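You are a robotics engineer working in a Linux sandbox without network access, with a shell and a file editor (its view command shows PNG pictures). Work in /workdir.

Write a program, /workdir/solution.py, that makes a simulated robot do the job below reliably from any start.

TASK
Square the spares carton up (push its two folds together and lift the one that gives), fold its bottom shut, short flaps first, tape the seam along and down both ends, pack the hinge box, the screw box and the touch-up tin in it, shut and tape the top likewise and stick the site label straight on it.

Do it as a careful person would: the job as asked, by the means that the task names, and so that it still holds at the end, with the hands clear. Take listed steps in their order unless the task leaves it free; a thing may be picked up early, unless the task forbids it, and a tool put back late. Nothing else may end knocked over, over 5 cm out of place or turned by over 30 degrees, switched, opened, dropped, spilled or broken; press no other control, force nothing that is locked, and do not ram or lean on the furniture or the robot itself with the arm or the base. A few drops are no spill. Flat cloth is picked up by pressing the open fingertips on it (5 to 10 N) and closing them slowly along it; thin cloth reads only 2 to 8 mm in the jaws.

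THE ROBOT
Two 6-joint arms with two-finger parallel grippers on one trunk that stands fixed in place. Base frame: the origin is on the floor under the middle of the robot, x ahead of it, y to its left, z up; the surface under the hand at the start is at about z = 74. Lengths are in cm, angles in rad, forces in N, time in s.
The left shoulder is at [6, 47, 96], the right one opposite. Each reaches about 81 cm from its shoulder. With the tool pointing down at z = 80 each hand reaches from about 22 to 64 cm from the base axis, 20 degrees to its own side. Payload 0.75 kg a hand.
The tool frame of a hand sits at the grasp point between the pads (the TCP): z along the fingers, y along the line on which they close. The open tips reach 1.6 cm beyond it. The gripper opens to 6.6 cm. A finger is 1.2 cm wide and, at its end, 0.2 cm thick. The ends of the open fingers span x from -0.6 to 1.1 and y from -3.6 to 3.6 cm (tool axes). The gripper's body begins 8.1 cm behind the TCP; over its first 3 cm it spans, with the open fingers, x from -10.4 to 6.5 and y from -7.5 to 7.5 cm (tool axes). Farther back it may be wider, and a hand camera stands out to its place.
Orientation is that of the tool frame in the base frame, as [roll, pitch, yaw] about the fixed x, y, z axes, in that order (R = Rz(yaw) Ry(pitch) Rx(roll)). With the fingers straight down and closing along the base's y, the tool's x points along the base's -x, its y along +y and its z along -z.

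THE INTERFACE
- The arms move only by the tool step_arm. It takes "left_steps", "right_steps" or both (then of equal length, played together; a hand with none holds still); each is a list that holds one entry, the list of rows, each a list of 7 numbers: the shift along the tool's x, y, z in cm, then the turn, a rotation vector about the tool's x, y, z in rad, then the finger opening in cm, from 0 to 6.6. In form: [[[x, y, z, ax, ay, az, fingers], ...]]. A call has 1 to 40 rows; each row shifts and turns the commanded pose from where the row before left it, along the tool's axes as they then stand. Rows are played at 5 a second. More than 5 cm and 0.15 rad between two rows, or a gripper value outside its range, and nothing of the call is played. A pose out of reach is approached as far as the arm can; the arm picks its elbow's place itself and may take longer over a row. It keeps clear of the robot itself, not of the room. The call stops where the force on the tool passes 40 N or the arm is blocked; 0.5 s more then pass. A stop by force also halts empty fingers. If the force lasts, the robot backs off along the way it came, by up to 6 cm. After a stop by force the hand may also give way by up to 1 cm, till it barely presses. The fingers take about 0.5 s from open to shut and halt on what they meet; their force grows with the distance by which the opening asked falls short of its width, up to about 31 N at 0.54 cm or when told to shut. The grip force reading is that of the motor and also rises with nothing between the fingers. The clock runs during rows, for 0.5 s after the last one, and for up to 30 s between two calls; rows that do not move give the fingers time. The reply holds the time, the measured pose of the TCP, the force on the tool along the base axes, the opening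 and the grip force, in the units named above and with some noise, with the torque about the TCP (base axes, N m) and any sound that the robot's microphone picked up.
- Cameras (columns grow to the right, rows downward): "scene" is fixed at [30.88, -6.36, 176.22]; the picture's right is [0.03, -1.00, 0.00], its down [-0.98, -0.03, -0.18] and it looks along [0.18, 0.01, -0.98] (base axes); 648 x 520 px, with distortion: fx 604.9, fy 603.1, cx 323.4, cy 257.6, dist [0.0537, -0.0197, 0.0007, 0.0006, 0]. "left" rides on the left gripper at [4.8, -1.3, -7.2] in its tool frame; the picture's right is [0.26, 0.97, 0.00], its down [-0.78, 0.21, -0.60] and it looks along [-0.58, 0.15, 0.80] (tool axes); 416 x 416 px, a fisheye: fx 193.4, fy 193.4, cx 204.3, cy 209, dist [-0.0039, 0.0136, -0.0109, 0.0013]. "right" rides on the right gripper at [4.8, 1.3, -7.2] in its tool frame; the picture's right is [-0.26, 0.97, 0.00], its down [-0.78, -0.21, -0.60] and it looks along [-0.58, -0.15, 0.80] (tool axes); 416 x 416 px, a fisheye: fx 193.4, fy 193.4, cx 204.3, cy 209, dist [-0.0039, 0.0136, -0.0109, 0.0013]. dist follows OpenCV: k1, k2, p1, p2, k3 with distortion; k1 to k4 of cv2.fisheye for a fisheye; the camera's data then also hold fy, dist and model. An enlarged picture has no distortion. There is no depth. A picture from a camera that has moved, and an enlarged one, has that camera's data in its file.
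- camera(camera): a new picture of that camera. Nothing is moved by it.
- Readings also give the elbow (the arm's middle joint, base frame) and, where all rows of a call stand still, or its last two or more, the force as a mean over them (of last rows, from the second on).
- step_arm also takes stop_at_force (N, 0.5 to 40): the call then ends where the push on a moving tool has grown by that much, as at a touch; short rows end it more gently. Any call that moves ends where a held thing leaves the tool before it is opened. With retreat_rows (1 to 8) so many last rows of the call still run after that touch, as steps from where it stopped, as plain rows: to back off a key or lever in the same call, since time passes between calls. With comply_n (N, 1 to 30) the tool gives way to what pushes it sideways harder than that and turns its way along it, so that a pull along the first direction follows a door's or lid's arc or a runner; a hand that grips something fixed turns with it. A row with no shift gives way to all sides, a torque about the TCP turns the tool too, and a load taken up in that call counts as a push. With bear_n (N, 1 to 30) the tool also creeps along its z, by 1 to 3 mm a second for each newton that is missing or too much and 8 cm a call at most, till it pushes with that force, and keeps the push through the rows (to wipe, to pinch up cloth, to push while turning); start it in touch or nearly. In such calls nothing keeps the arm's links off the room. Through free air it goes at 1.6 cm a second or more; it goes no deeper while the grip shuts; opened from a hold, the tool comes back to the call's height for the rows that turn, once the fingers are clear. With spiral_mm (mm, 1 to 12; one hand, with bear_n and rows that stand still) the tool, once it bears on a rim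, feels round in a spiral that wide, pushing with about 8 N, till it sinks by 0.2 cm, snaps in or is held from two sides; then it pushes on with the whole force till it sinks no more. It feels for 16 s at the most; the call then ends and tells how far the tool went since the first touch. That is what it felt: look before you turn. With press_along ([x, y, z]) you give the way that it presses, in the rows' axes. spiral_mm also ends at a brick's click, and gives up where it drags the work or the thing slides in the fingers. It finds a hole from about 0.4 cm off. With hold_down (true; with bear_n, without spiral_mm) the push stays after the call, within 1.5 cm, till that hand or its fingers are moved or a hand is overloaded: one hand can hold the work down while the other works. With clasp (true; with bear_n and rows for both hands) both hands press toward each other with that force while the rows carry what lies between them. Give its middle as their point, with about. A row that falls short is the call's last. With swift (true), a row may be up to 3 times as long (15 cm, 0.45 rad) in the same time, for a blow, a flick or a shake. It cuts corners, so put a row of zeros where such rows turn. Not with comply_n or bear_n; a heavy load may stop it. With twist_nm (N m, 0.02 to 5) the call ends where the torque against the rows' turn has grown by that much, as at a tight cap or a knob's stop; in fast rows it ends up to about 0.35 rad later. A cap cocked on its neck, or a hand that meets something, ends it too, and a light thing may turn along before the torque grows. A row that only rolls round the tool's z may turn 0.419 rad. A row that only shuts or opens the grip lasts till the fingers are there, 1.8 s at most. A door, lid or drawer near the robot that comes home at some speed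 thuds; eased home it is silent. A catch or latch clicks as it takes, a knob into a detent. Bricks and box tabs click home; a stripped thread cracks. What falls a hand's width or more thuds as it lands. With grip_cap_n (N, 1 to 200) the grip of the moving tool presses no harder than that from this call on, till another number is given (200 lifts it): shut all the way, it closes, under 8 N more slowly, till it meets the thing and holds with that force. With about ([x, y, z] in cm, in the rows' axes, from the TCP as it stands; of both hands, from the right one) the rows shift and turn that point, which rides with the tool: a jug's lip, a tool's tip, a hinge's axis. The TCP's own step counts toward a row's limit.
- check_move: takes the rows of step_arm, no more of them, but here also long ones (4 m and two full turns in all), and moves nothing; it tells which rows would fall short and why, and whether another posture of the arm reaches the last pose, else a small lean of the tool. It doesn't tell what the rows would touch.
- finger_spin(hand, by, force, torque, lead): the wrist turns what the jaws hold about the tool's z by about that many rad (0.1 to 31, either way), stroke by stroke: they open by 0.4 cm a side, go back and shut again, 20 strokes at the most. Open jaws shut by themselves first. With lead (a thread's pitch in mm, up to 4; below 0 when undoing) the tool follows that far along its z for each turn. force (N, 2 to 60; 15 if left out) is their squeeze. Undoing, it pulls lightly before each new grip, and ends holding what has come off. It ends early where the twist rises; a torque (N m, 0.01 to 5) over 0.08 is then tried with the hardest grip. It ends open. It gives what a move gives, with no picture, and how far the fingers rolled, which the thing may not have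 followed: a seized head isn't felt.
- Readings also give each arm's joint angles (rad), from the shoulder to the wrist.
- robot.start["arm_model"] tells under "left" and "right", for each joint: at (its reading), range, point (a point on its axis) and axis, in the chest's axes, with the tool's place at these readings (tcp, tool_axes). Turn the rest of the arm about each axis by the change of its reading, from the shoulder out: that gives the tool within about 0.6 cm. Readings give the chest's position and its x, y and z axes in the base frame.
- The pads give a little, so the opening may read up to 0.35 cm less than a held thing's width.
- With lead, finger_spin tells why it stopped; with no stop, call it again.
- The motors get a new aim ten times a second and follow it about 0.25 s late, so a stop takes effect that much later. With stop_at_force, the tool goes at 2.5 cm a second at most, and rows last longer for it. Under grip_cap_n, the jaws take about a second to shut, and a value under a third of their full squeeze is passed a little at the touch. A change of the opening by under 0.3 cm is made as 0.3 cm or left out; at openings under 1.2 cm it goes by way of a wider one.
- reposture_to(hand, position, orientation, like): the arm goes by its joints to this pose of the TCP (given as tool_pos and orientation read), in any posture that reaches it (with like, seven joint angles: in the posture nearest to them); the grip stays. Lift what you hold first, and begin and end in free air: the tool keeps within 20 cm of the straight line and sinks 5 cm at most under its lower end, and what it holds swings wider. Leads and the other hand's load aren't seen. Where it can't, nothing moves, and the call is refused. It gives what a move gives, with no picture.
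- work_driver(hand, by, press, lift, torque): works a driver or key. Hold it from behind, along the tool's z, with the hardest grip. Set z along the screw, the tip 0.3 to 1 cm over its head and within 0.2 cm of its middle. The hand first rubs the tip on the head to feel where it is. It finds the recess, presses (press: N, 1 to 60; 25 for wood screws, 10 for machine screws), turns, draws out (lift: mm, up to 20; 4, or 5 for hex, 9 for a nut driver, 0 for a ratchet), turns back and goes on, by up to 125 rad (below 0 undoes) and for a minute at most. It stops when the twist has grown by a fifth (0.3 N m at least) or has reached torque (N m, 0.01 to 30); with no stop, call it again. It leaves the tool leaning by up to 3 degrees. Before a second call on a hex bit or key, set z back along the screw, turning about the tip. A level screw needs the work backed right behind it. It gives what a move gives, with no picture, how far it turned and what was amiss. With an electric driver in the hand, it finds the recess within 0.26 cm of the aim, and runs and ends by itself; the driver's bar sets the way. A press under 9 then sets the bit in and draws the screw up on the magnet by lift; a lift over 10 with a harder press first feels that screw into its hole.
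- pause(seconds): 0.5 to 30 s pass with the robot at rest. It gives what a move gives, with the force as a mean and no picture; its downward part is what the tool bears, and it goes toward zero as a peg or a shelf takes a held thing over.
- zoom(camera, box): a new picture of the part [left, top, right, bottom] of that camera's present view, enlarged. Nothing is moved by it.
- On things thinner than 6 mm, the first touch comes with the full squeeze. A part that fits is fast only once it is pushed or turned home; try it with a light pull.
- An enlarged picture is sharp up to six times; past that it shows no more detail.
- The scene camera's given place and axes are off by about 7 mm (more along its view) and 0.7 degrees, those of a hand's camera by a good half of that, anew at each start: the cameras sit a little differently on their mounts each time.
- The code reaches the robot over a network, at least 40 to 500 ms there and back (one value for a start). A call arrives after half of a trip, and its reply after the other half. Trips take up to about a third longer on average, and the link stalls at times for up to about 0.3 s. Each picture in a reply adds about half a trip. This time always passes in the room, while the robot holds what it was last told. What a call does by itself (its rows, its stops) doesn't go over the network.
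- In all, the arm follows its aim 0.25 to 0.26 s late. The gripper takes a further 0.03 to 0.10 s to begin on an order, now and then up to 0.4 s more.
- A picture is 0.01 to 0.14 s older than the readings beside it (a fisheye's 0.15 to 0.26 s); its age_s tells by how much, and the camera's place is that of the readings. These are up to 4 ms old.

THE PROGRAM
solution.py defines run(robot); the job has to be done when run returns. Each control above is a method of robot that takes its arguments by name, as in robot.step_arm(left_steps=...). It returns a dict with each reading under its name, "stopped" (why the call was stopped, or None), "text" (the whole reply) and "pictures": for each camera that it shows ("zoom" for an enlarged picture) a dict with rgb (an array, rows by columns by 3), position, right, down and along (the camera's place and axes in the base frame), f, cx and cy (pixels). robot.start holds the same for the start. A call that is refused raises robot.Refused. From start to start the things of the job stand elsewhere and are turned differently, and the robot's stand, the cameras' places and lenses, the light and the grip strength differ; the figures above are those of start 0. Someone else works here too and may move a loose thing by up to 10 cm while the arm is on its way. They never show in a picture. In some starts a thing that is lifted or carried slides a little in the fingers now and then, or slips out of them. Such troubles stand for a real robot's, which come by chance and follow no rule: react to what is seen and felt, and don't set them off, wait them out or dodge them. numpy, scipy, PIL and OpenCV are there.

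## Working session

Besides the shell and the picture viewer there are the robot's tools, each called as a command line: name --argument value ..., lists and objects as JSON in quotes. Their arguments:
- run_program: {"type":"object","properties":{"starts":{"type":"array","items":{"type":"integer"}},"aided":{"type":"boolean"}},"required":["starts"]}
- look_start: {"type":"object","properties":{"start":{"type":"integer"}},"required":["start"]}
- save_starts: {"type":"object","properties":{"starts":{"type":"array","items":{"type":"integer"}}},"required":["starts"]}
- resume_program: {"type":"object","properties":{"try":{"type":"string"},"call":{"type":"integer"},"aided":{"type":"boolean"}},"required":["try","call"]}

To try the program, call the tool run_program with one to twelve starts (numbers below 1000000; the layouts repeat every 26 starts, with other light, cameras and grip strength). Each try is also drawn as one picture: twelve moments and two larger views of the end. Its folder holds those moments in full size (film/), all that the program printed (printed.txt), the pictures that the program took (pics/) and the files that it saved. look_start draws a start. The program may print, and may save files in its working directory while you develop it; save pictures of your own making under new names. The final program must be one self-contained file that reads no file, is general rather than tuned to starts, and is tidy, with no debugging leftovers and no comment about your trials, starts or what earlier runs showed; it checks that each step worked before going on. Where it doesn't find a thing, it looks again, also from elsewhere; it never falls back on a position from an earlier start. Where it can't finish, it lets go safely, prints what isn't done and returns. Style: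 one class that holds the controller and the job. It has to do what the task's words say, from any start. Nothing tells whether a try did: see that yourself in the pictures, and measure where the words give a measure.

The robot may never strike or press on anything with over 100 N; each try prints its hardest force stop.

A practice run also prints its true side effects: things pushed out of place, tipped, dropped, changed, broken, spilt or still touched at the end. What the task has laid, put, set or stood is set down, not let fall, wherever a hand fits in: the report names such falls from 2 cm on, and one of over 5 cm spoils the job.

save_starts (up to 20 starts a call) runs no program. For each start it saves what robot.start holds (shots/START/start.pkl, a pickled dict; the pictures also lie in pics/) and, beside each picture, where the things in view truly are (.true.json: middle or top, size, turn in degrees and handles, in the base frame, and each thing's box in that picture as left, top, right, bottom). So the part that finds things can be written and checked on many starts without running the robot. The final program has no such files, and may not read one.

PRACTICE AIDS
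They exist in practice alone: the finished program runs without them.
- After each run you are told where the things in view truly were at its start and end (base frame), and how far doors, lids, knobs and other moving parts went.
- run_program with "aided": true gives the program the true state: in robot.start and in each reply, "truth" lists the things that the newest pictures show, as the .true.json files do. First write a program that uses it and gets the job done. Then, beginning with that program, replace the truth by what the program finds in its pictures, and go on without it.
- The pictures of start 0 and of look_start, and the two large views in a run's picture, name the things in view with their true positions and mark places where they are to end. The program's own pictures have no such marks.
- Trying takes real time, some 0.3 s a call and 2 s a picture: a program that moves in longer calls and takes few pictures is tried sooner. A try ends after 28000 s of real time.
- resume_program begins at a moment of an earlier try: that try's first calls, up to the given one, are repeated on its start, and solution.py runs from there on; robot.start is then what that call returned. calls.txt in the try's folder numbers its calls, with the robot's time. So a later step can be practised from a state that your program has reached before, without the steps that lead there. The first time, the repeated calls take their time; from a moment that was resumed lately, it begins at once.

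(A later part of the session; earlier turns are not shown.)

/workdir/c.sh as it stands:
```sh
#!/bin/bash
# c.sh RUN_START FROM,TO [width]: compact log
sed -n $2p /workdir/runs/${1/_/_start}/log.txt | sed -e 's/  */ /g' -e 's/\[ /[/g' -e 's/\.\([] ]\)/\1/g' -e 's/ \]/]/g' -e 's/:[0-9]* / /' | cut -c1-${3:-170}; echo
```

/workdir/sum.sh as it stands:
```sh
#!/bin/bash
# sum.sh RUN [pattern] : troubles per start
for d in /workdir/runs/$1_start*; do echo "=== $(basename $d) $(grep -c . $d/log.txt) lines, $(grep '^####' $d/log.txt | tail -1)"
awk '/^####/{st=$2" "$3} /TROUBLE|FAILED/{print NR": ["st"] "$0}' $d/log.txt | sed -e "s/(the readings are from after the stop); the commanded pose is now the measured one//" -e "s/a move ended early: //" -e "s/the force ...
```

run_program --starts '[501954,742127,668850,445927,234158,41941,756058,779953,759440,594523,342350,540097]' --aided true

```text
start 501954: the program ran to its end; ended at 1075 s after 508 calls; force stops 0; side effects: none; picture: runs/129_start501954/film.png
truly, at the start (base frame, cm): spares carton middle [45.5, -7.0, 74.2], turned -79.0 degrees; hinge box middle [51.6, 26.9, 75.8], turned 124.0 degrees; spares carton inside top [41.1, -7.9, 82.8], turned -79.0 degrees; screw box middle [42.2, 13.2, 75.9], turned -167.0 degrees; touch-up tin middle [37.6, 27.2, 76.0], turned -78.0 degrees; site label middle [64.6, 18.8, 81.5], turned -90.0 degrees; spares carton left bottom flap middle [36.0, -5.3, 74.9], turned to 0.0 degrees (shut 90.0, open 0.0); spares carton front bottom flap middle [36.3, -8.8, 74.2], turned to 0.0 degrees (shut 90.0, open 0.0); spares carton left wall middle [44.8, -3.5, 74.9], turned to 2.0 degrees (shut 90.0, open 0.0); spares carton back bottom flap middle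 [39.7, -25.5, 75.2], turned to 0.0 degrees (shut 90.0, open 0.0); label feeder middle [67.2, 18.8, 77.7], turned -90.0 degrees; spares carton back wall middle [48.9, -23.6, 75.2], turned to 178.0 degrees (shut 90.0, open 0.0); spares carton left top flap middle [53.6, -1.8, 74.9], turned to 0.0 degrees (shut 90.0, open 0.0); spares carton front top flap middle [54.7, -5.1, 74.2], turned to 0.0 degrees (shut 90.0, open 0.0)
truly, at the end (base frame, cm): spares carton middle [37.5, -18.3, 79.2], turned 149.0 degrees; site label middle [44.1, -7.5, 84.5], turned -123.0 degrees; spares carton front top flap middle [39.7, -14.6, 84.3], turned to 90.1 degrees (shut 90.0, open 0.0); spares carton left top flap middle [48.4, -15.0, 83.9], turned to 90.0 degrees (shut 90.0, open 0.0); red tape gun middle [56.6, -47.0, 76.9], turned -7.0 degrees; spares carton right top flap middle [35.1, -6.5, 83.9], turned to 90.0 degrees (shut 90.0, open 0.0); spares carton left wall middle [52.2, -17.1, 79.2], turned to 88.0 degrees (shut 90.0, open 0.0)
truly, parts that move: spares carton left bottom flap turns from 90 (shut) to 0 (open) degrees: 0 at the start, -17.9 to 137.6 on the way, 89.7 at the end; spares carton front bottom flap turns from 90 (shut) to 0 (open) degrees: 0 at the start, -2.9 to 90.3 on the way, 90 at the end; spares carton left wall turns from 90 (shut) to 0 (open) degrees: 2 at the start, 2 to 135 on the way, 88 at the end; spares carton back bottom flap turns from 90 (shut) to 0 (open) degrees: 0 at the start, -0.6 to 90.3 on the way, 90 at the end; spares carton back wall turns from 90 (shut) to 0 (open) degrees: 178 at the start, 45 to 178 on the way, 92 at the end; spares carton left top flap turns from 90 (shut) to 0 (open) degrees: 0 at the start, 0 to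 129.8 on the way, 90 at the end; spares carton front top flap turns from 90 (shut) to 0 (open) degrees: 0 at the start, -1.9 to 90.3 on the way, 90.1 at the end; spares carton back top flap turns from 90 (shut) to 0 (open) degrees: 0 at the start, -0.9 to 90.3 on the way, 90.3 at the end
The carton is packed, taped and labelled.

start 742127: the program ran to its end; ended at 1233 s after 515 calls; force stops 0; side effects: none; picture: runs/129_start742127/film.png
truly, at the start (base frame, cm): spares carton middle [43.4, -3.6, 74.2], turned -106.0 degrees; hinge box middle [36.6, 25.3, 75.8], turned -12.0 degrees; spares carton inside top [39.2, -2.4, 82.8], turned -106.0 degrees; screw box middle [42.5, 33.8, 75.9], turned 91.0 degrees; touch-up tin middle [32.5, 34.3, 76.0], turned -15.0 degrees; site label middle [50.5, 23.0, 81.5], turned -90.0 degrees; spares carton front bottom flap middle [34.4, -1.0, 74.2], turned to 0.0 degrees (shut 90.0, open 0.0); spares carton left bottom flap middle [35.8, 2.3, 74.9], turned to 0.0 degrees (shut 90.0, open 0.0); label feeder middle [53.1, 23.0, 77.7], turned -90.0 degrees; spares carton back bottom flap middle [29.8, -17.3, 75.2], turned to 0.0 degrees (shut 90.0, open 0.0); spares carton left wall middle [44.4, -0.2, 74.9], turned to 2.0 degrees (shut 90.0, open 0.0); spares carton back wall middle [38.8, -19.9, 75.2], turned to 178.0 degrees (shut 90.0, open 0.0); spares carton left top flap middle [53.1, -2.7, 74.9], turned to 0.0 degrees (shut 90.0, open 0.0); spares carton front top flap middle [52.5, -6.1, 74.2], turned to 0.0 degrees (shut 90.0, open 0.0); spares carton back top flap middle [47.8, -22.5, 75.2], turned to 0.0 degrees (shut 90.0, open 0.0)
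truly, at the end (base frame, cm): spares carton middle [34.8, -19.0, 79.2], turned 143.0 degrees; site label middle [42.7, -8.8, 84.5], turned -128.0 degrees; red tape gun middle [40.7, -43.3, 76.9], turned 10.0 degrees; spares carton front top flap middle [37.4, -15.5, 84.3], turned to 90.1 degrees (shut 90.0, open 0.0); spares carton left top flap middle [46.1, -16.7, 83.9], turned to 90.0 degrees (shut 90.0, open 0.0); spares carton left wall middle [49.6, -19.2, 79.2], turned to 88.7 degrees (shut 90.0, open 0.0); label feeder middle [53.1, 23.0, 77.7], turned -90.0 degrees; spares carton right top flap middle [33.6, -7.1, 83.9], turned to 90.0 degrees (shut 90.0, open 0.0); spares carton back top flap middle [42.3, -8.3, 84.3], turned to 90.3 degrees (shut 90.0, open 0.0)
truly, parts that move: spares carton front bottom flap turns from 90 (shut) to 0 (open) degrees: 0 at the start, -2.8 to 90.3 on the way, 90 at the end; spares carton left bottom flap turns from 90 (shut) to 0 (open) degrees: 0 at the start, -17.3 to 138.6 on the way, 89.7 at the end; spares carton back bottom flap turns from 90 (shut) to 0 (open) degrees: 0 at the start, -0.3 to 90.3 on the way, 90 at the end; spares carton left wall turns from 90 (shut) to 0 (open) degrees: 2 at the start, 2 to 135 on the way, 88.7 at the end; spares carton back wall turns from 90 (shut) to 0 (open) degrees: 178 at the start, 45 to 178 on the way, 91.3 at the end; spares carton left top flap turns from 90 (shut) to 0 (open) degrees: 0 at the start, 0 to 129.8 on the way, 90 at the end; spares carton front top flap turns from 90 (shut) to 0 (open) degrees: 0 at the start, -2.8 to 90.3 on the way, 90.1 at the end; spares carton back top flap turns from 90 (shut) to 0 (open) degrees: 0 at the start, -2.4 to 90.3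 on the way, 90.3 at the end
The carton is packed, taped and labelled.

start 668850: the program ran to its end; ended at 1258 s after 566 calls; force stops 0; side effects: none; picture: runs/129_start668850/film.png
truly, at the start (base frame, cm): hinge box middle [45.9, 22.0, 75.8], turned -91.0 degrees; spares carton inside top [45.5, -11.5, 82.8], turned -90.0 degrees; screw box middle [46.3, 9.3, 75.9], turned -115.0 degrees; touch-up tin middle [33.6, 8.6, 76.0], turned -113.0 degrees; site label middle [60.5, 13.0, 81.5], turned -90.0 degrees; spares carton left bottom flap middle [41.0, -8.0, 74.9], turned to 0.0 degrees (shut 90.0, open 0.0); spares carton front bottom flap middle [40.6, -11.5, 74.2], turned to 0.0 degrees (shut 90.0, open 0.0); spares carton left wall middle [50.0, -8.0, 74.9], turned to 2.0 degrees (shut 90.0, open 0.0); spares carton back bottom flap middle [40.6, -28.5, 75.2], turned to 0.0 degrees (shut 90.0, open 0.0); spares carton back wall middle [50.0, -28.5, 75.2], turned to 178.0 degrees (shut 90.0, open 0.0); spares carton left top flap middle [59.0, -8.0, 74.9], turned to 0.0 degrees (shut 90.0, open 0.0); spares carton front top flap middle [59.4, -11.5, 74.2], turned to 0.0 degrees (shut 90.0, open 0.0); spares carton back top flap middle [59.4, -28.5, 75.2], turned to 0.0 degrees (shut 90.0, open 0.0); label feeder middle [63.1, 13.0, 77.7], turned -90.0 degrees
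truly, at the end (base frame, cm): spares carton middle [36.6, -19.2, 79.2], turned 147.0 degrees; site label middle [43.6, -8.2, 84.5], turned -124.0 degrees; spares carton front top flap middle [39.0, -15.6, 84.3], turned to 90.1 degrees (shut 90.0, open 0.0); spares carton left top flap middle [47.8, -16.2, 83.9], turned to 90.0 degrees (shut 90.0, open 0.0); red tape gun middle [50.8, -53.4, 76.9], turned 5.0 degrees; spares carton right top flap middle [34.7, -7.5, 83.9], turned to 90.0 degrees (shut 90.0, open 0.0); spares carton left wall middle [51.5, -18.5, 79.2], turned to 88.9 degrees (shut 90.0, open 0.0)
truly, parts that move: spares carton left bottom flap turns from 90 (shut) to 0 (open) degrees: 0 at the start, -16.4 to 137.6 on the way, 89.7 at the end; spares carton front bottom flap turns from 90 (shut) to 0 (open) degrees: 0 at the start, -2.7 to 90.3 on the way, 90 at the end; spares carton left wall turns from 90 (shut) to 0 (open) degrees: 2 at the start, 2 to 135 on the way, 88.9 at the end; spares carton back bottom flap turns from 90 (shut) to 0 (open) degrees: 0 at the start, -0.9 to 90.3 on the way, 90 at the end; spares carton back wall turns from 90 (shut) to 0 (open) degrees: 178 at the start, 45 to 178 on the way, 91.1 at the end; spares carton left top flap turns from 90 (shut) to 0 (open) degrees: 0 at the start, 0 to 129.8 on the way, 90 at the end; spares carton front top flap turns from 90 (shut) to 0 (open) degrees: 0 at the start, -3.7 to 90.3 on the way, 90.1 at the end; spares carton back top flap turns from 90 (shut) to 0 (open) degrees: 0 at the start, -1.3 to 90.3 on the way, 90.3 at the end
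The carton is packed, taped and labelled.

start 445927: the program ran to its end; ended at 1314 s after 512 calls; force stops 0; side effects: none; picture: runs/129_start445927/film.png
truly, at the start (base frame, cm): spares carton middle [45.0, -1.5, 74.2], turned -90.0 degrees; hinge box middle [38.5, 15.8, 75.8], turned 174.0 degrees; spares carton inside top [40.5, -1.5, 82.8], turned -90.0 degrees; screw box middle [28.6, 33.2, 75.9], turned 3.0 degrees; touch-up tin middle [29.2, 24.1, 76.0], turned 175.0 degrees; site label middle [55.5, 23.0, 81.5], turned -90.0 degrees; spares carton front bottom flap middle [35.6, -1.5, 74.2], turned to 0.0 degrees (shut 90.0, open 0.0); spares carton left bottom flap middle [36.0, 2.0, 74.9], turned to 0.0 degrees (shut 90.0, open 0.0); spares carton back bottom flap middle [35.6, -18.5, 75.2], turned to 0.0 degrees (shut 90.0, open 0.0); label feeder middle [58.1, 23.0, 77.7], turned -90.0 degrees; spares carton left wall middle [45.0, 2.0, 74.9], turned to 2.0 degrees (shut 90.0, open 0.0); spares carton back wall middle [45.0, -18.5, 75.2], turned to 178.0 degrees (shut 90.0, open 0.0); spares carton left top flap middle [54.0, 2.0, 74.9], turned to 0.0 degrees (shut 90.0, open 0.0); spares carton front top flap middle [54.4, -1.5, 74.2], turned to 0.0 degrees (shut 90.0, open 0.0); spares carton back top flap middle [54.4, -18.5, 75.2], turned to 0.0 degrees (shut 90.0, open 0.0)
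truly, at the end (base frame, cm): spares carton middle [36.2, -19.0, 79.2], turned 146.0 degrees; site label middle [44.0, -8.1, 84.5], turned -124.0 degrees; red tape gun middle [45.6, -43.0, 76.9], turned 10.0 degrees; spares carton front top flap middle [38.6, -15.4, 84.3], turned to 90.1 degrees (shut 90.0, open 0.0); spares carton left top flap middle [47.3, -16.1, 83.9], turned to 90.0 degrees (shut 90.0, open 0.0); spares carton right top flap middle [34.4, -7.1, 83.9], turned to 90.0 degrees (shut 90.0, open 0.0); spares carton left wall middle [50.9, -18.4, 79.2], turned to 87.9 degrees (shut 90.0, open 0.0)
truly, parts that move: spares carton front bottom flap turns from 90 (shut) to 0 (open) degrees: 0 at the start, -2.8 to 90.3 on the way, 90 at the end; spares carton left bottom flap turns from 90 (shut) to 0 (open) degrees: 0 at the start, -17.4 to 139.9 on the way, 89.7 at the end; spares carton back bottom flap turns from 90 (shut) to 0 (open) degrees: 0 at the start, -0.8 to 90.3 on the way, 90 at the end; spares carton left wall turns from 90 (shut) to 0 (open) degrees: 2 at the start, 2 to 135 on the way, 87.9 at the end; spares carton back wall turns from 90 (shut) to 0 (open) degrees: 178 at the start, 45 to 178 on the way, 92.1 at the end; spares carton left top flap turns from 90 (shut) to 0 (open) degrees: 0 at the start, 0 to 129.9 on the way, 90 at the end; spares carton front top flap turns from 90 (shut) to 0 (open) degrees: 0 at the start, -1.8 to 90.3 on the way, 90.1 at the end; spares carton back top flap turns from 90 (shut) to 0 (open) degrees: 0 at the start, -2.7 to 90.3 on the way, 90.3 at the end
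The carton is packed, taped and labelled.

start 234158: the program ran to its end; ended at 286 s after 151 calls; force stops 0; side effects: none; picture: runs/129_start234158/film.png
truly, at the start (base frame, cm): spares carton middle [35.9, -10.1, 74.2], turned -82.0 degrees; hinge box middle [44.5, 35.7, 75.8], turned 156.0 degrees; spares carton inside top [31.5, -10.7, 82.8], turned -82.0 degrees; screw box middle [32.9, 20.2, 75.9], turned -94.0 degrees; touch-up tin middle [55.7, 9.8, 76.0], turned 86.0 degrees; site label middle [53.5, 21.7, 81.5], turned -96.0 degrees; spares carton left wall middle [35.5, -6.6, 74.9], turned to 2.0 degrees (shut 90.0, open 0.0); spares carton left bottom flap middle [26.6, -7.8, 74.9], turned to 0.0 degrees (shut 90.0, open 0.0); spares carton front bottom flap middle [26.6, -11.4, 74.2], turned to 0.0 degrees (shut 90.0, open 0.0); spares carton back wall middle [38.2, -27.0, 75.2], turned to 178.0 degrees (shut 90.0, open 0.0); spares carton back bottom flap middle [28.9, -28.2, 75.2], turned to 0.0 degrees (shut 90.0, open 0.0); spares carton left top flap middle [44.4, -5.5, 74.9], turned to 0.0 degrees (shut 90.0, open 0.0); spares carton front top flap middle [45.2, -8.9, 74.2], turned to 0.0 degrees (shut 90.0, open 0.0); label feeder middle [56.1, 21.4, 77.7], turned -96.0 degrees; spares carton back top flap middle [47.5, -25.7, 75.2], turned to 0.0 degrees (shut 90.0, open 0.0); red tape gun middle [45.8, -47.9, 76.9], turned 27.0 degrees
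truly, at the end (base frame, cm): spares carton middle [43.7, -10.7, 74.2], turned -99.0 degrees; hinge box middle [44.5, 35.7, 75.8], turned 156.0 degrees; screw box middle [33.1, 27.6, 75.9], turned -90.0 degrees; touch-up tin middle [59.1, 35.6, 76.0], turned 82.0 degrees; site label middle [53.5, 21.7, 81.5], turned -96.0 degrees; spares carton right bottom flap middle [32.6, -23.6, 82.5], turned to -0.0 degrees (shut 90.0, open 0.0); spares carton right wall middle [41.5, -25.0, 82.5], turned to 74.4 degrees (shut 90.0, open 0.0); spares carton back bottom flap middle [33.7, -13.8, 90.9], turned to 0.0 degrees (shut 90.0, open 0.0); spares carton back wall middle [43.0, -15.2, 90.9], turned to 105.6 degrees (shut 90.0, open 0.0); spares carton right top flap middle [50.4, -26.3, 82.5], turned to -0.1 degrees (shut 90.0, open 0.0); red tape gun middle [45.8, -47.9, 76.9], turned 27.0 degrees; spares carton back top flap middle [52.3, -16.6, 90.9], turned to 0.5 degrees (shut 90.0, open 0.0)
truly, parts that move: spares carton left wall turns from 90 (shut) to 0 (open) degrees: 2 at the start, 2 to 135 on the way, 75.8 at the end; spares carton left bottom flap turns from 90 (shut) to 0 (open) degrees: 0 at the start, 0 to 0.3 on the way, 0.3 at the end; spares carton front bottom flap turns from 90 (shut) to 0 (open) degrees: 0 at the start, 0 to 0.1 on the way, 0.1 at the end; spares carton back wall turns from 90 (shut) to 0 (open) degrees: 178 at the start, 45 to 178 on the way, 105.6 at the end; spares carton back bottom flap turns from 90 (shut) to 0 (open) degrees: 0 at the start, 0 to 0 on the way, 0 at the end; spares carton left top flap turns from 90 (shut) to 0 (open) degrees: 0 at the start, 0 to 0 on the way, 0 at the end; spares carton front top flap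 turns from 90 (shut) to 0 (open) degrees: 0 at the start, 0 to 0 on the way, 0 at the end; spares carton back top flap turns from 90 (shut) to 0 (open) degrees: 0 at the start, 0 to 0.5 on the way, 0.5 at the end

start 41941: the program ran to its end; ended at 1085 s after 512 calls; force stops 0; side effects: none; picture: runs/129_start41941/film.png
truly, at the start (base frame, cm): hinge box middle [42.3, 26.4, 75.8], turned -65.0 degrees; spares carton inside top [37.9, -5.7, 82.8], turned -102.0 degrees; screw box middle [38.9, 41.5, 75.9], turned 171.0 degrees; touch-up tin middle [30.3, 20.3, 76.0], turned 22.0 degrees; site label middle [56.5, 17.7, 81.5], turned -104.0 degrees; spares carton front bottom flap middle [33.1, -4.7, 74.2], turned to 0.0 degrees (shut 90.0, open 0.0); spares carton left bottom flap middle [34.2, -1.3, 74.9], turned to 0.0 degrees (shut 90.0, open 0.0); spares carton back bottom flap middle [29.6, -21.3, 75.2], turned to 0.0 degrees (shut 90.0, open 0.0); spares carton left wall middle [43.0, -3.2, 74.9], turned to 2.0 degrees (shut 90.0, open 0.0); spares carton back wall middle [38.7, -23.2, 75.2], turned to 178.0 degrees (shut 90.0, open 0.0); spares carton left top flap middle [51.8, -5.0, 74.9], turned to 0.0 degrees (shut 90.0, open 0.0); spares carton front top flap middle [51.4, -8.5, 74.2], turned to 0.0 degrees (shut 90.0, open 0.0); spares carton back top flap middle [47.9, -25.2, 75.2], turned to 0.0 degrees (shut 90.0, open 0.0); label feeder middle [59.1, 17.0, 77.7], turned -104.0 degrees
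truly, at the end (base frame, cm): spares carton middle [35.8, -18.0, 79.2], turned 142.0 degrees; site label middle [44.0, -7.8, 84.5], turned -128.0 degrees; red tape gun middle [46.2, -47.8, 76.9], turned -12.0 degrees; spares carton front top flap middle [38.5, -14.6, 84.3], turned to 90.1 degrees (shut 90.0, open 0.0); spares carton left top flap middle [47.1, -16.0, 83.9], turned to 90.0 degrees (shut 90.0, open 0.0); spares carton left wall middle [50.6, -18.5, 79.2], turned to 88.5 degrees (shut 90.0, open 0.0)
truly, parts that move: spares carton front bottom flap turns from 90 (shut) to 0 (open) degrees: 0 at the start, -3.3 to 90.3 on the way, 90 at the end; spares carton left bottom flap turns from 90 (shut) to 0 (open) degrees: 0 at the start, -17 to 138.3 on the way, 89.7 at the end; spares carton back bottom flap turns from 90 (shut) to 0 (open) degrees: 0 at the start, -0.2 to 90.3 on the way, 90 at the end; spares carton left wall turns from 90 (shut) to 0 (open) degrees: 2 at the start, 2 to 135 on the way, 88.5 at the end; spares carton back wall turns from 90 (shut) to 0 (open) degrees: 178 at the start, 45 to 178 on the way, 91.5 at the end; spares carton left top flap turns from 90 (shut) to 0 (open) degrees: 0 at the start, 0 to 129.9 on the way, 90 at the end; spares carton front top flap turns from 90 (shut) to 0 (open) degrees: 0 at the start, -2.2 to 90.3 on the way, 90.1 at the end; spares carton back top flap turns from 90 (shut) to 0 (open) degrees: 0 at the start, -1 to 90.3 on the way, 90.3 at the end
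The carton is packed, taped and labelled.

start 756058: the program ran to its end; ended at 1363 s after 571 calls; force stops 0; side effects: none; picture: runs/129_start756058/film.png
truly, at the start (base frame, cm): spares carton middle [43.7, -11.3, 74.2], turned -75.0 degrees; hinge box middle [44.7, 18.5, 75.8], turned -83.0 degrees; spares carton inside top [39.4, -12.5, 82.8], turned -75.0 degrees; screw box middle [32.5, 13.8, 75.9], turned -46.0 degrees; touch-up tin middle [32.6, 22.9, 76.0], turned 87.0 degrees; site label middle [58.8, 15.2, 81.5], turned -97.0 degrees; spares carton left bottom flap middle [34.1, -10.3, 74.9], turned to 0.0 degrees (shut 90.0, open 0.0); spares carton front bottom flap middle [34.6, -13.8, 74.2], turned to 0.0 degrees (shut 90.0, open 0.0); spares carton left wall middle [42.7, -7.9, 74.9], turned to 2.0 degrees (shut 90.0, open 0.0); spares carton back bottom flap middle [39.1, -30.1, 75.2], turned to 0.0 degrees (shut 90.0, open 0.0); spares carton back wall middle [48.2, -27.7, 75.2], turned to 178.0 degrees (shut 90.0, open 0.0); spares carton left top flap middle [51.4, -5.5, 74.9], turned to 0.0 degrees (shut 90.0, open 0.0); spares carton front top flap middle [52.7, -8.8, 74.2], turned to 0.0 degrees (shut 90.0, open 0.0); label feeder middle [61.4, 14.9, 77.7], turned -97.0 degrees; spares carton back top flap middle [57.2, -25.2, 75.2], turned to 0.0 degrees (shut 90.0, open 0.0)
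truly, at the end (base frame, cm): spares carton middle [36.2, -19.1, 79.2], turned 147.0 degrees; site label middle [42.6, -8.6, 84.5], turned -126.0 degrees
truly, parts that move: spares carton left bottom flap turns from 90 (shut) to 0 (open) degrees: 0 at the start, -15.4 to 135.7 on the way, 89.7 at the end; spares carton front bottom flap turns from 90 (shut) to 0 (open) degrees: 0 at the start, -0.6 to 90.3 on the way, 90 at the end; spares carton left wall turns from 90 (shut) to 0 (open) degrees: 2 at the start, 2 to 135 on the way, 88 at the end; spares carton back bottom flap turns from 90 (shut) to 0 (open) degrees: 0 at the start, -1.1 to 90.3 on the way, 90 at the end; spares carton back wall turns from 90 (shut) to 0 (open) degrees: 178 at the start, 45 to 178 on the way, 92 at the end; spares carton left top flap turns from 90 (shut) to 0 (open) degrees: 0 at the start, 0 to 129.9 on the way, 90 at the end; spares carton front top flap turns from 90 (shut) to 0 (open) degrees: 0 at the start, -2.7 to 90.3 on the way, 90.1 at the end; spares carton back top flap turns from 90 (shut) to 0 (open) degrees: 0 at the start, -0.7 to 90.3 on the way, 90.3 at the end
The carton is packed, taped and labelled.

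start 779953: the program ran to its end; ended at 1319 s after 561 calls; force stops 0; side effects: none; picture: runs/129_start779953/film.png
truly, at the start (base frame, cm): hinge box middle [44.0, 6.6, 75.8], turned -87.0 degrees; spares carton inside top [32.7, -19.3, 82.8], turned -88.0 degrees; screw box middle [33.9, 4.1, 75.9], turned -132.0 degrees; touch-up tin middle [36.5, 21.0, 76.0], turned 161.0 degrees; site label middle [52.0, 13.2, 81.5], turned -87.0 degrees; spares carton back wall middle [37.7, -36.1, 75.2], turned to 178.0 degrees (shut 90.0, open 0.0); spares carton back top flap middle [47.1, -35.8, 75.2], turned to 0.0 degrees (shut 90.0, open 0.0); spares carton left wall middle [37.0, -15.7, 74.9], turned to 2.0 degrees (shut 90.0, open 0.0); spares carton front top flap middle [46.5, -18.9, 74.2], turned to 0.0 degrees (shut 90.0, open 0.0); spares carton back bottom flap middle [28.3, -36.5, 75.2], turned to 0.0 degrees (shut 90.0, open 0.0); spares carton left top flap middle [46.0, -15.4, 74.9], turned to 0.0 degrees (shut 90.0, open 0.0); spares carton front bottom flap middle [27.7, -19.5, 74.2], turned to 0.0 degrees (shut 90.0, open 0.0); spares carton left bottom flap middle [28.0, -16.0, 74.9], turned to 0.0 degrees (shut 90.0, open 0.0); carton leaflet middle [72.6, -13.5, 87.3], turned -91.0 degrees; label feeder middle [54.6, 13.3, 77.7], turned -87.0 degrees; red tape gun middle [52.1, -57.2, 76.9], turned 18.0 degrees
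truly, at the end (base frame, cm): spares carton middle [32.5, -21.4, 79.2], turned 140.0 degrees; site label middle [41.0, -11.4, 84.5], turned -130.0 degrees; spares carton front top flap middle [35.3, -18.1, 84.3], turned to 90.1 degrees (shut 90.0, open 0.0); spares carton left top flap middle [43.8, -19.8, 83.9], turned to 90.0 degrees (shut 90.0, open 0.0); spares carton left wall middle [47.2, -22.4, 79.2], turned to 87.9 degrees (shut 90.0, open 0.0); spares carton back top flap middle [40.5, -11.1, 84.3], turned to 90.3 degrees (shut 90.0, open 0.0); spares carton right top flap middle [32.0, -9.4, 83.9], turned to 90.0 degrees (shut 90.0, open 0.0); red tape gun middle [51.9, -57.3, 76.9], turned 18.0 degrees
truly, parts that move: spares carton back wall turns from 90 (shut) to 0 (open) degrees: 178 at the start, 45 to 178 on the way, 92.1 at the end; spares carton back top flap turns from 90 (shut) to 0 (open) degrees: 0 at the start, -1.9 to 90.3 on the way, 90.3 at the end; spares carton left wall turns from 90 (shut) to 0 (open) degrees: 2 at the start, 2 to 135 on the way, 87.9 at the end; spares carton front top flap turns from 90 (shut) to 0 (open) degrees: 0 at the start, -2.1 to 90.3 on the way, 90.1 at the end; spares carton back bottom flap turns from 90 (shut) to 0 (open) degrees: 0 at the start, -0.3 to 90.3 on the way, 90 at the end; spares carton left top flap turns from 90 (shut) to 0 (open) degrees: 0 at the start, 0 to 129.9 on the way, 90 at the end; spares carton front bottom flap turns from 90 (shut) to 0 (open) degrees: 0 at the start, -2.8 to 90.3 on the way, 90 at the end; spares carton left bottom flap turns from 90 (shut) to 0 (open) degrees: 0 at the start, -17.3 to 138.5 on the way, 89.7 at the end
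The carton is packed, taped and labelled.

start 759440: the program ran to its end; ended at 1271 s after 557 calls; force stops 0; side effects: none; picture: runs/129_start759440/film.png
truly, at the start (base frame, cm): spares carton middle [39.3, -18.7, 74.2], turned -63.0 degrees; hinge box middle [47.1, 8.5, 75.8], turned 71.0 degrees; spares carton inside top [35.3, -20.7, 82.8], turned -63.0 degrees; screw box middle [38.0, 4.7, 75.9], turned 178.0 degrees; touch-up tin middle [33.2, 17.1, 76.0], turned 60.0 degrees; site label middle [60.2, 9.5, 81.5], turned -90.0 degrees; spares carton left bottom flap middle [29.7, -19.7, 74.9], turned to 0.0 degrees (shut 90.0, open 0.0); spares carton front bottom flap middle [30.9, -23.0, 74.2], turned to 0.0 degrees (shut 90.0, open 0.0); spares carton left wall middle [37.7, -15.6, 74.9], turned to 2.0 degrees (shut 90.0, open 0.0); spares carton left top flap middle [45.7, -11.5, 74.9], turned to 0.0 degrees (shut 90.0, open 0.0); spares carton back bottom flap middle [38.6, -38.1, 75.2], turned to 0.0 degrees (shut 90.0, open 0.0); spares carton back wall middle [47.0, -33.8, 75.2], turned to 178.0 degrees (shut 90.0, open 0.0); spares carton front top flap middle [47.6, -14.5, 74.2], turned to 0.0 degrees (shut 90.0, open 0.0); label feeder middle [62.8, 9.6, 77.7], turned -90.0 degrees; spares carton back top flap middle [55.3, -29.6, 75.2], turned to 0.0 degrees (shut 90.0, open 0.0)
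truly, at the end (base frame, cm): spares carton middle [36.0, -19.3, 79.2], turned 147.0 degrees; site label middle [43.5, -8.5, 84.5], turned -124.0 degrees; spares carton front top flap middle [38.3, -15.7, 84.3], turned to 90.1 degrees (shut 90.0, open 0.0); spares carton left top flap middle [47.2, -16.3, 83.9], turned to 90.0 degrees (shut 90.0, open 0.0); red tape gun middle [42.4, -59.9, 76.9], turned 6.0 degrees; spares carton right top flap middle [34.1, -7.6, 83.9], turned to 90.0 degrees (shut 90.0, open 0.0); spares carton left wall middle [50.8, -18.6, 79.2], turned to 89.1 degrees (shut 90.0, open 0.0); spares carton back top flap middle [42.9, -8.3, 84.3], turned to 90.3 degrees (shut 90.0, open 0.0)
truly, parts that move: spares carton left bottom flap turns from 90 (shut) to 0 (open) degrees: 0 at the start, -16.2 to 140 on the way, 89.7 at the end; spares carton front bottom flap turns from 90 (shut) to 0 (open) degrees: 0 at the start, -2.1 to 90.3 on the way, 90 at the end; spares carton left wall turns from 90 (shut) to 0 (open) degrees: 2 at the start, 2 to 135 on the way, 89.1 at the end; spares carton left top flap turns from 90 (shut) to 0 (open) degrees: 0 at the start, 0 to 129.9 on the way, 90 at the end; spares carton back bottom flap turns from 90 (shut) to 0 (open) degrees: 0 at the start, -0.7 to 90.3 on the way, 90 at the end; spares carton back wall turns from 90 (shut) to 0 (open) degrees: 178 at the start, 45 to 178 on the way, 90.9 at the end; spares carton front top flap turns from 90 (shut) to 0 (open) degrees: 0 at the start, -3.1 to 90.3 on the way, 90.1 at the end; spares carton back top flap turns from 90 (shut) to 0 (open) degrees: 0 at the start, -1.1 to 90.3 on the way, 90.3 at the end
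The carton is packed, taped and labelled.

start 594523: the program ran to its end; ended at 1124 s after 519 calls; force stops 0; side effects: none; picture: runs/129_start594523/film.png
truly, at the start (base frame, cm): hinge box middle [43.2, 15.8, 75.8], turned 116.0 degrees; spares carton inside top [43.5, -13.4, 82.8], turned -99.0 degrees; screw box middle [29.9, 6.6, 75.9], turned -31.0 degrees; touch-up tin middle [31.5, 23.5, 76.0], turned -74.0 degrees; site label middle [55.5, 13.0, 81.5], turned -90.0 degrees; spares carton left bottom flap middle [39.6, -9.2, 74.9], turned to 0.0 degrees (shut 90.0, open 0.0); spares carton front bottom flap middle [38.7, -12.6, 74.2], turned to 0.0 degrees (shut 90.0, open 0.0); spares carton left wall middle [48.5, -10.6, 74.9], turned to 2.0 degrees (shut 90.0, open 0.0); spares carton back bottom flap middle [35.9, -29.3, 75.2], turned to 0.0 degrees (shut 90.0, open 0.0); spares carton back wall middle [45.2, -30.8, 75.2], turned to 178.0 degrees (shut 90.0, open 0.0); spares carton left top flap middle [57.4, -12.0, 74.9], turned to 0.0 degrees (shut 90.0, open 0.0); spares carton front top flap middle [57.2, -15.6, 74.2], turned to 0.0 degrees (shut 90.0, open 0.0); spares carton back top flap middle [54.5, -32.3, 75.2], turned to 0.0 degrees (shut 90.0, open 0.0); label feeder middle [58.1, 13.0, 77.7], turned -90.0 degrees
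truly, at the end (base frame, cm): spares carton middle [36.9, -18.8, 79.2], turned 146.0 degrees; site label middle [44.2, -8.2, 84.5], turned -125.0 degrees; red tape gun middle [45.5, -53.1, 76.9], turned 5.0 degrees
truly, parts that move: spares carton left bottom flap turns from 90 (shut) to 0 (open) degrees: 0 at the start, -17.4 to 138.1 on the way, 89.7 at the end; spares carton front bottom flap turns from 90 (shut) to 0 (open) degrees: 0 at the start, -3 to 90.3 on the way, 90 at the end; spares carton left wall turns from 90 (shut) to 0 (open) degrees: 2 at the start, 2 to 135 on the way, 88 at the end; spares carton back bottom flap turns from 90 (shut) to 0 (open) degrees: 0 at the start, -0.4 to 90.3 on the way, 90 at the end; spares carton back wall turns from 90 (shut) to 0 (open) degrees: 178 at the start, 45 to 178 on the way, 92 at the end; spares carton left top flap turns from 90 (shut) to 0 (open) degrees: 0 at the start, 0 to 129.4 on the way, 90 at the end; spares carton front top flap turns from 90 (shut) to 0 (open) degrees: 0 at the start, -1.9 to 90.3 on the way, 90.1 at the end; spares carton back top flap turns from 90 (shut) to 0 (open) degrees: 0 at the start, -0.8 to 90.3 on the way, 90.3 at the end
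The carton is packed, taped and labelled.

start 342350: the program ran to its end; ended at 1268 s after 540 calls; force stops 0; side effects: none; picture: runs/129_start342350/film.png
truly, at the start (base frame, cm): spares carton middle [44.9, -9.4, 74.2], turned -71.0 degrees; hinge box middle [46.7, 29.8, 75.8], turned -106.0 degrees; spares carton inside top [40.7, -10.9, 82.8], turned -71.0 degrees; screw box middle [32.3, 16.5, 75.9], turned 173.0 degrees; touch-up tin middle [29.8, 31.0, 76.0], turned -164.0 degrees; site label middle [53.5, 14.7, 81.5], turned -91.0 degrees; spares carton front bottom flap middle [36.0, -12.5, 74.2], turned to 0.0 degrees (shut 90.0, open 0.0); spares carton left bottom flap middle [35.2, -9.1, 74.9], turned to 0.0 degrees (shut 90.0, open 0.0); spares carton left wall middle [43.7, -6.1, 74.9], turned to 2.0 degrees (shut 90.0, open 0.0); spares carton back bottom flap middle [41.7, -28.5, 75.2], turned to 0.0 degrees (shut 90.0, open 0.0); spares carton back wall middle [50.5, -25.4, 75.2], turned to 178.0 degrees (shut 90.0, open 0.0); spares carton left top flap middle [52.2, -3.1, 74.9], turned to 0.0 degrees (shut 90.0, open 0.0); spares carton front top flap middle [53.7, -6.2, 74.2], turned to 0.0 degrees (shut 90.0, open 0.0); label feeder middle [56.1, 14.6, 77.7], turned -91.0 degrees; spares carton back top flap middle [59.4, -22.3, 75.2], turned to 0.0 degrees (shut 90.0, open 0.0); red tape gun middle [45.7, -49.0, 76.9], turned 1.0 degrees
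truly, at the end (base frame, cm): spares carton middle [36.8, -18.9, 79.2], turned 147.0 degrees; site label middle [43.7, -8.3, 84.5], turned -124.0 degrees; spares carton front top flap middle [39.2, -15.3, 84.3], turned to 90.1 degrees (shut 90.0, open 0.0); red tape gun middle [45.9, -49.0, 76.9], turned 6.0 degrees; spares carton left top flap middle [47.8, -15.9, 83.9], turned to 90.0 degrees (shut 90.0, open 0.0); spares carton right top flap middle [34.9, -7.0, 83.9], turned to 90.0 degrees (shut 90.0, open 0.0); spares carton left wall middle [51.5, -18.2, 79.2], turned to 87.8 degrees (shut 90.0, open 0.0); spares carton back top flap middle [43.5, -7.7, 84.3], turned to 90.3 degrees (shut 90.0, open 0.0)
truly, parts that move: spares carton front bottom flap turns from 90 (shut) to 0 (open) degrees: 0 at the start, -2.1 to 90.3 on the way, 90 at the end; spares carton left bottom flap turns from 90 (shut) to 0 (open) degrees: 0 at the start, -16.9 to 138.8 on the way, 89.7 at the end; spares carton left wall turns from 90 (shut) to 0 (open) degrees: 2 at the start, 2 to 135 on the way, 87.8 at the end; spares carton back bottom flap turns from 90 (shut) to 0 (open) degrees: 0 at the start, -0.3 to 90.3 on the way, 90 at the end; spares carton back wall turns from 90 (shut) to 0 (open) degrees: 178 at the start, 45 to 178 on the way, 92.2 at the end; spares carton left top flap turns from 90 (shut) to 0 (open) degrees: 0 at the start, -0.2 to 129.8 on the way, 90 at the end; spares carton front top flap turns from 90 (shut) to 0 (open) degrees: 0 at the start, -2.8 to 90.3 on the way, 90.1 at the end; spares carton back top flap turns from 90 (shut) to 0 (open) degrees: 0 at the start, -1.3 to 90.3 on the way, 90.3 at the end
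The carton is packed, taped and labelled.

start 540097: the program ran to its end; ended at 1317 s after 547 calls; force stops 0; side effects: none; picture: runs/129_start540097/film.png
truly, at the start (base frame, cm): hinge box middle [47.4, 5.3, 75.8], turned -82.0 degrees; spares carton inside top [47.3, -18.5, 82.8], turned -84.0 degrees; screw box middle [37.8, 17.1, 75.9], turned 88.0 degrees; touch-up tin middle [39.1, 9.4, 76.0], turned 6.0 degrees; site label middle [57.4, 15.6, 81.5], turned -85.0 degrees; spares carton left bottom flap middle [42.5, -15.5, 74.9], turned to 0.0 degrees (shut 90.0, open 0.0); spares carton front bottom flap middle [42.4, -19.0, 74.2], turned to 0.0 degrees (shut 90.0, open 0.0); label feeder middle [60.0, 15.8, 77.7], turned -85.0 degrees; spares carton left wall middle [51.4, -14.5, 74.9], turned to 2.0 degrees (shut 90.0, open 0.0); spares carton back bottom flap middle [44.2, -35.9, 75.2], turned to 0.0 degrees (shut 90.0, open 0.0)
truly, at the end (base frame, cm): spares carton middle [36.2, -19.6, 79.2], turned 146.0 degrees; site label middle [43.5, -8.9, 84.5], turned -123.0 degrees; spares carton front top flap middle [38.7, -16.0, 84.3], turned to 90.1 degrees (shut 90.0, open 0.0); spares carton left top flap middle [47.3, -16.7, 83.9], turned to 90.0 degrees (shut 90.0, open 0.0); spares carton right top flap middle [34.4, -7.7, 83.9], turned to 90.0 degrees (shut 90.0, open 0.0); spares carton left wall middle [51.0, -19.0, 79.2], turned to 88.0 degrees (shut 90.0, open 0.0); spares carton back top flap middle [43.1, -8.4, 84.3], turned to 90.3 degrees (shut 90.0, open 0.0)
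truly, parts that move: spares carton left bottom flap turns from 90 (shut) to 0 (open) degrees: 0 at the start, -17.1 to 140.1 on the way, 89.7 at the end; spares carton front bottom flap turns from 90 (shut) to 0 (open) degrees: 0 at the start, -2 to 90.3 on the way, 90 at the end; spares carton left wall turns from 90 (shut) to 0 (open) degrees: 2 at the start, 2 to 135 on the way, 88 at the end; spares carton back bottom flap turns from 90 (shut) to 0 (open) degrees: 0 at the start, -0.4 to 90.3 on the way, 90 at the end; spares carton back wall turns from 90 (shut) to 0 (open) degrees: 178 at the start, 45 to 178 on the way, 92 at the end; spares carton left top flap turns from 90 (shut) to 0 (open) degrees: 0 at the start, 0 to 129.8 on the way, 90 at the end; spares carton front top flap turns from 90 (shut) to 0 (open) degrees: 0 at the start, -2.3 to 90.3 on the way, 90.1 at the end; spares carton back top flap turns from 90 (shut) to 0 (open) degrees: 0 at the start, -1 to 90.3 on the way, 90.3 at the end
The carton is packed, taped and labelled.
```

```bash
cd /workdir; ./sum.sh 129
```

```text
=== 129_start234158 138 lines, #### 4 stand_up t=244 cpu=16 mem=219
43: [2 make_room]   find screw box FAILED share [0.35 0.36] [33.4 20.  -4.6] true [37.1 23.1 -2. ]
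48: [2 make_room]   find screw box FAILED share [0.39 0.39] [37.7 22.9 -3. ] true [37.1 23.1 -2. ]
118: [4 stand_up]  the work is out of reach [stand_up, 1939, approach, 1655]
127: [4 stand_up]  the work is out of reach [stand_up, 1939, approach, 1655]
136: [4 stand_up]  the work is out of reach [stand_up, 1939, approach, 1655]
138: [4 stand_up] FAILED repeatedly
=== 129_start342350 606 lines, #### 15 stick_label t=1175 cpu=43 mem=218
357: [10 pack_screw]  stopped in row 5 left hand: the held thing left the tool; the commanded pose is now the measured one [pack, 2007, pick, 1813]
=== 129_start41941 581 lines, #### 15 stick_label t=997 cpu=41 mem=219
=== 129_start445927 588 lines, #### 15 stick_label t=1218 cpu=42 mem=217
=== 129_start501954 579 lines, #### 15 stick_label t=989 cpu=39 mem=218
=== 129_start540097 616 lines, #### 15 stick_label t=1212 cpu=39 mem=219
=== 129_start594523 602 lines, #### 15 stick_label t=1041 cpu=39 mem=215
341: [9 pack_hinge]  stopped in row 3 left hand: the held thing left the tool; the commanded pose is now the measured one [pack, 2008, approach, 1655, travel, 1329]
=== 129_start668850 634 lines, #### 15 stick_label t=1166 cpu=46 mem=219
=== 129_start742127 583 lines, #### 15 stick_label t=1142 cpu=49 mem=218
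349: [10 pack_screw]   find screw box FAILED share [0.35 0.26] [ 42.4  34.1 181.5] true [  42.5   33.8 -179. ]
=== 129_start756058 650 lines, #### 15 stick_label t=1263 cpu=41 mem=219
109: [4 stand_up]  a flap is not in the jaws [stand_up, 1939, transform, 1910]
394: [10 pack_screw]   find screw box FAILED share [0.34 0.34] [33.5 33.5 -0.7] true [33.3 33.3 -1. ]
=== 129_start759440 626 lines, #### 15 stick_label t=1183 cpu=45 mem=219
=== 129_start779953 633 lines, #### 15 stick_label t=1226 cpu=50 mem=219
402: [11 pack_tin]  stopped in row 5 left hand: the held thing left the tool; the commanded pose is now the measured one [pack, 2007, pick, 1813]
```

```bash
cd /workdir; ./c.sh 129_234158 36,50 200;  ./c.sh 129_234158 74,126 170 | grep -v let_go; ./c.sh 129_756058 100,110 170
```

```text
#### 1 plan t=100 cpu=7 mem=219
 T bbf=0 btf=0 bw=178 | spares [35.9, -10.1, 74.2] y-82.0 t0 | inside [31.5, -10.7, 82.8] y-82.0 tNone
== 2 call 51 t 100
(np.float64(25.75), np.float64(49.75)) {'gun' array([45.48, -48.14, 26.26]), ('shut', 'inverted'): array([38., -11., 148]), ('shut', 'upright'): array([40.29, -12.16, 143.28]), 'square': array([44.53,
#### 2 make_room t=100 cpu=10 mem=219
[52] pick L p[33.3 19.5 85.6] e[-0.1 -0.5 -0] F[0 -1 3] w6.6
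[53] pick L p[33.3 20.1 81] e[-0.1 0.1 -0.1] F[0 -1 4] w6.6
 find screw box FAILED share [0.35 0.36] [33.4 20 -4.6] true [37.1 23.1 -2]
[55] pick L p[31.3 42.1 110.9] e[0.4 0.3 -0.1] F[0 -0 -4] w6.6
 find screw box share [0 1] [37.7 22.9 -3] true [37.1 23.1 -2]
[58] pick L p[37.8 22.5 85.9] e[0.2 -0.4 0.3] F[-2 2 1] w6.6
[59] pick L p[37.3 23.1 81] e[-0.4 0.2 -0.1] F[1 -1 2] w6.6
 find screw box FAILED share [0.39 0.39] [37.7 22.9 -3] true [37.1 23.1 -2]
[61] pick L p[30.9 42.5 110.7] e[-0 0.6 -0.4] F[0 -1 -4] w6.6
 find screw box share [1] [37.7 22.9 -3] true [37.1 23.1 -2]

 find tin share [1] [59.8 35 0.2] true [59.1 35.6 82]
 T bbf=0 btf=0 ltf=0 bw=178 | spares [35.9, -10.1, 74.2] y-82.0 t0 | inside [31.5, -10.7, 82.8] y-82.0 tNone
== 3 call 87 t 169
#### 3 square_up t=169 cpu=13 mem=219
 find flat share [0.99] [36.1 -10.2 6.8] true [35.9 -10.1 8]
[90] bring_flat L p[28.8 -1.7 80.7] e[-0.3 -0 -0.9] F[1 -2 3] w0.0
[91] bring_flat R p[44.3 -26.7 81.7] e[-0.1 -0.4 -0.3] F[1 0 3] w0.0
 find flat share [1] [36.1 -10.2 6.9] true [35.9 -10.1 8]
[95] bring_flat L p[29.2 -1.6 76.5] e[0.1 0 -0.1] F[1 -1 13] w0.0 R p[44.4 -26.3 77.1] e[0.1 -0.1 0.2] F[2 -1 18] w0.0
[96] bring_flat L p[40 0.6 76.4] e[-0.1 0.1 -0.2] F[-9 7 14] w0.0 R p[48 -27.1 77.1] e[-0.2 0.1 0.2] F[-9 -2 18] w0.0
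[97] bring_flat L p[40.5 0.6 82.1] e[0.3 0.1 0.5] F[-1 -1 -5] w0.0 R p[48.4 -27.5 82.5] e[0.3 -0.2 0.5] F[-0 -0 -5] w0.0
[98] bring_flat L p[30.7 42.3 110.9] e[-0.2 0.5 -0.2] F[4 -1 3] w0.0
[99] bring_flat R p[31.1 -42 111] e[-0.3 -0.2 -0.2] F[4 1 2] w0.0
 find flat share [0.97] [44.3 -9.6 -8.3] true [44.1 -9.3 -7]
[102] lever L p[44.9 3.9 81.7] e[0.1 -0.2 -0] F[-6 6 1] w4.0
[103] lever R p[38.7 -37 82.6] e[0 0.1 0.1] F[1 0 2] w6.6
 find flat share [1] [44.3 -9.6 -8.2] true [44.1 -9.3 -7]
[107] lever L p[44.6 4 76.6] e[-0.1 -0.1 -0.1] F[3 -2 1] w4.0 R p[38.8 -37.2 77.7] e[0.1 -0.1 0.1] F[0 -1 3] w6.6
[108] lever L p[44.5 4.2 75.5] e[-0.3 0.2 -0.2] F[-5 4 16] w3.93 R p[38.5 -37.2 76.7] e[-0.2 -0.1 0.2] F[-5 -3 23] w6.53
[109] lever R p[39.2 -36 79] e[0.3 0.3 0.4] F[0 1 -5] w6.6
[110] lever R p[39.2 -35.8 78] e[0.4 0.3 0.1] F[-4 -2 2] w6.6
[111] lever R p[38.9 -35.1 77.7] e[-0.1 -0.1 0] F[-3 -1 1] w6.6
[112] lever L p[44.5 4.3 75.5] e[-0.2 0.3 -0.2] F[-2 13 17] w3.98 R p[39 -34.8 77.7] e[-0.1 0.1 0] F[-4 -14 3] w6.6
[113] lever L p[44.5 4.3 75.5] e[-0.2 0.2 -0.2] F[-4 12 18] w3.91 R p[39.2 -32.3 86.7] e[-0.2 -0 0.1] F[-1 -4 -4] w6.6
[114] transform L p[44.8 4 75.6] e[0.1 0.2 -0.3] F[-1 7 -0] w4.0 R p[39.6 -30.6 89] e[-0.1 -0.1 0.1] F[-1 -5 -2] w6.6
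[115] transform L p[43.8 -2.6 75.4] e[0 0.2 -0.2] F[-6 13 2] w4.0 R p[38.8 -35.1 90.7] e[-0.2 -0.3 0.1] F[4 -4 2] w6.6
[116] transform L p[43.8 -2.7 75.3] e[0.1 0 -0.3] F[-5 8 10] w4.03 R p[40.6 -25.8 93.5] e[0.2 -0.2 0.8] F[-4 -5 19] w6.6
[117] transform L p[43.9 -2.8 75.3] e[0.1 -0 -0.3] F[-2 4 4] w4.05 R p[40.6 -25.7 93.5] e[0.2 -0.1 0.7] F[-4 -6 20] w6.58
[118] transform L p[46.2 14 95.2] e[0.1 0.3 0.5] F[0 -0 -3] w4.0
[119] transform L p[46.2 14 95.2] e[0 0.4 0.5] F[0 0 -4] w4.0 R p[42.7 -15.3 88.6] e[0.7 -1 0.9] F[-8 -10 23] w6.6
[120] transform L p[46.2 14 95.2] e[0 0.4 0.5] F[1 -0 -4] w4.0 R p[39.6 -26.8 93.6] e[-0.4 1.1 0.9] F[2 4 12] w6.55
[121] transform R p[39.2 -32 99.2] e[-0.3 -0 -0.1] F[0 1 -4] w6.6
[122] transform L p[30.6 42.1 111] e[-0.3 0.2 -0] F[4 -1 3] w4.0
[123] transform R p[31.3 -41.8 110.9] e[-0 -0 -0.3] F[3 1 2] w6.6
 identify lying [('flat', np.float64(0.3)), ('flat', np.float64(0.13)), ('lying', np.float64(0.88)), ('lying', np.float64(0.38)), ('lying', np.float64(0.38)), ('lying', n
 T bbf=0 fbf=0 lbf=0 rbf=-0 btf=0 rtf=-0 bw=106 lw=74 rw=74 | spares [42.4, -19.1, 74.2] y-98.0 t0
== 4 call 125 t 244
#### 4 stand_up t=244 cpu=16 mem=219
[126] stand_up R p[38.1 -37.7 82.3] e[0 0.1 0.3] F[2 -0 2] w6.0
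 find lying share [0.97] [42.5 -19.3 -8.4 74.8] true [42.4 -19.1 -8 74.4]
[129] stand_up R p[40.4 -28.1 82.2] e[0.2 -0 0.1] F[3 0 -3] w6.0
[130] review R p[31.4 -41.8 111.2] e[0 -0 -0] F[1 0 -3] w6.0
 find lying share [0.94] [43.8 -11.1 -9.4 75.7] true [43.7 -10.7 -9 75.8]
 tight stand_up r2plate#18=-0.3
TROUBLE the work is out of reach [('stand_up', 1939), ('approach', 1655)]
 T bbf=0 rbf=-0 btf=0 rtf=-0 bw=106 rw=74 | spares [43.7, -10.7, 74.2] y-99.0 t0
 identify lying [('lying', np.float64(0.94)), ('lying', np.float64(0.52)), ('lying', np.float64(0.25)), ('lying', np.float64(0.41)), ('lying', np.float64(0.53))] [43.8 -1

 identify lying [('flat', np.float64(0.38)), ('flat', np.float64(0.05)), ('lying', np.float64(0.9)), ('lying', np.float64(0.47)), ('lying', np.float64(0.08)), ('lying', n
 T bbf=0 rbf=-0 rtf=-0 bw=104 rw=76
== 4 call 111 t 257
#### 4 stand_up t=257 cpu=14 mem=219
[112] stand_up L p[31.9 1.1 83.5] e[0.4 0.2 -0.2] F[0 -1 3] w3.46
[113] stand_up R p[29.6 -23.5 83.5] e[0.6 -0.1 -0.1] F[-2 -4 1] w3.46
 find lying share [0.84] [45.8 -10.8 -5.7 68.6] true [45 -12.9 -6 75.7]
[117] transform L p[36 0 80.1] e[-0.2 -0.2 0] F[-1 6 3] w3.46 R p[33.8 -24 79.9] e[0 0 0] F[-2 -3 3] w3.46
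[118] transform L p[36.1 0.1 80.1] e[-0 -0.2 0] F[-2 2 2] w0.0 R p[33.8 -24 80] e[0.1 0 0.1] F[-1 -3 2] w0.0
TROUBLE a flap is not in the jaws [('stand_up', 1939), ('transform', 1910)]
 T bbf=0 fbf=0 lbf=1 rbf=-0 btf=0 ftf=0 ltf=-0 rtf=-0 bw=120 lw=60 rw=60 | spares [45.5, -13.1, 74.2] y-94.0 t0
```

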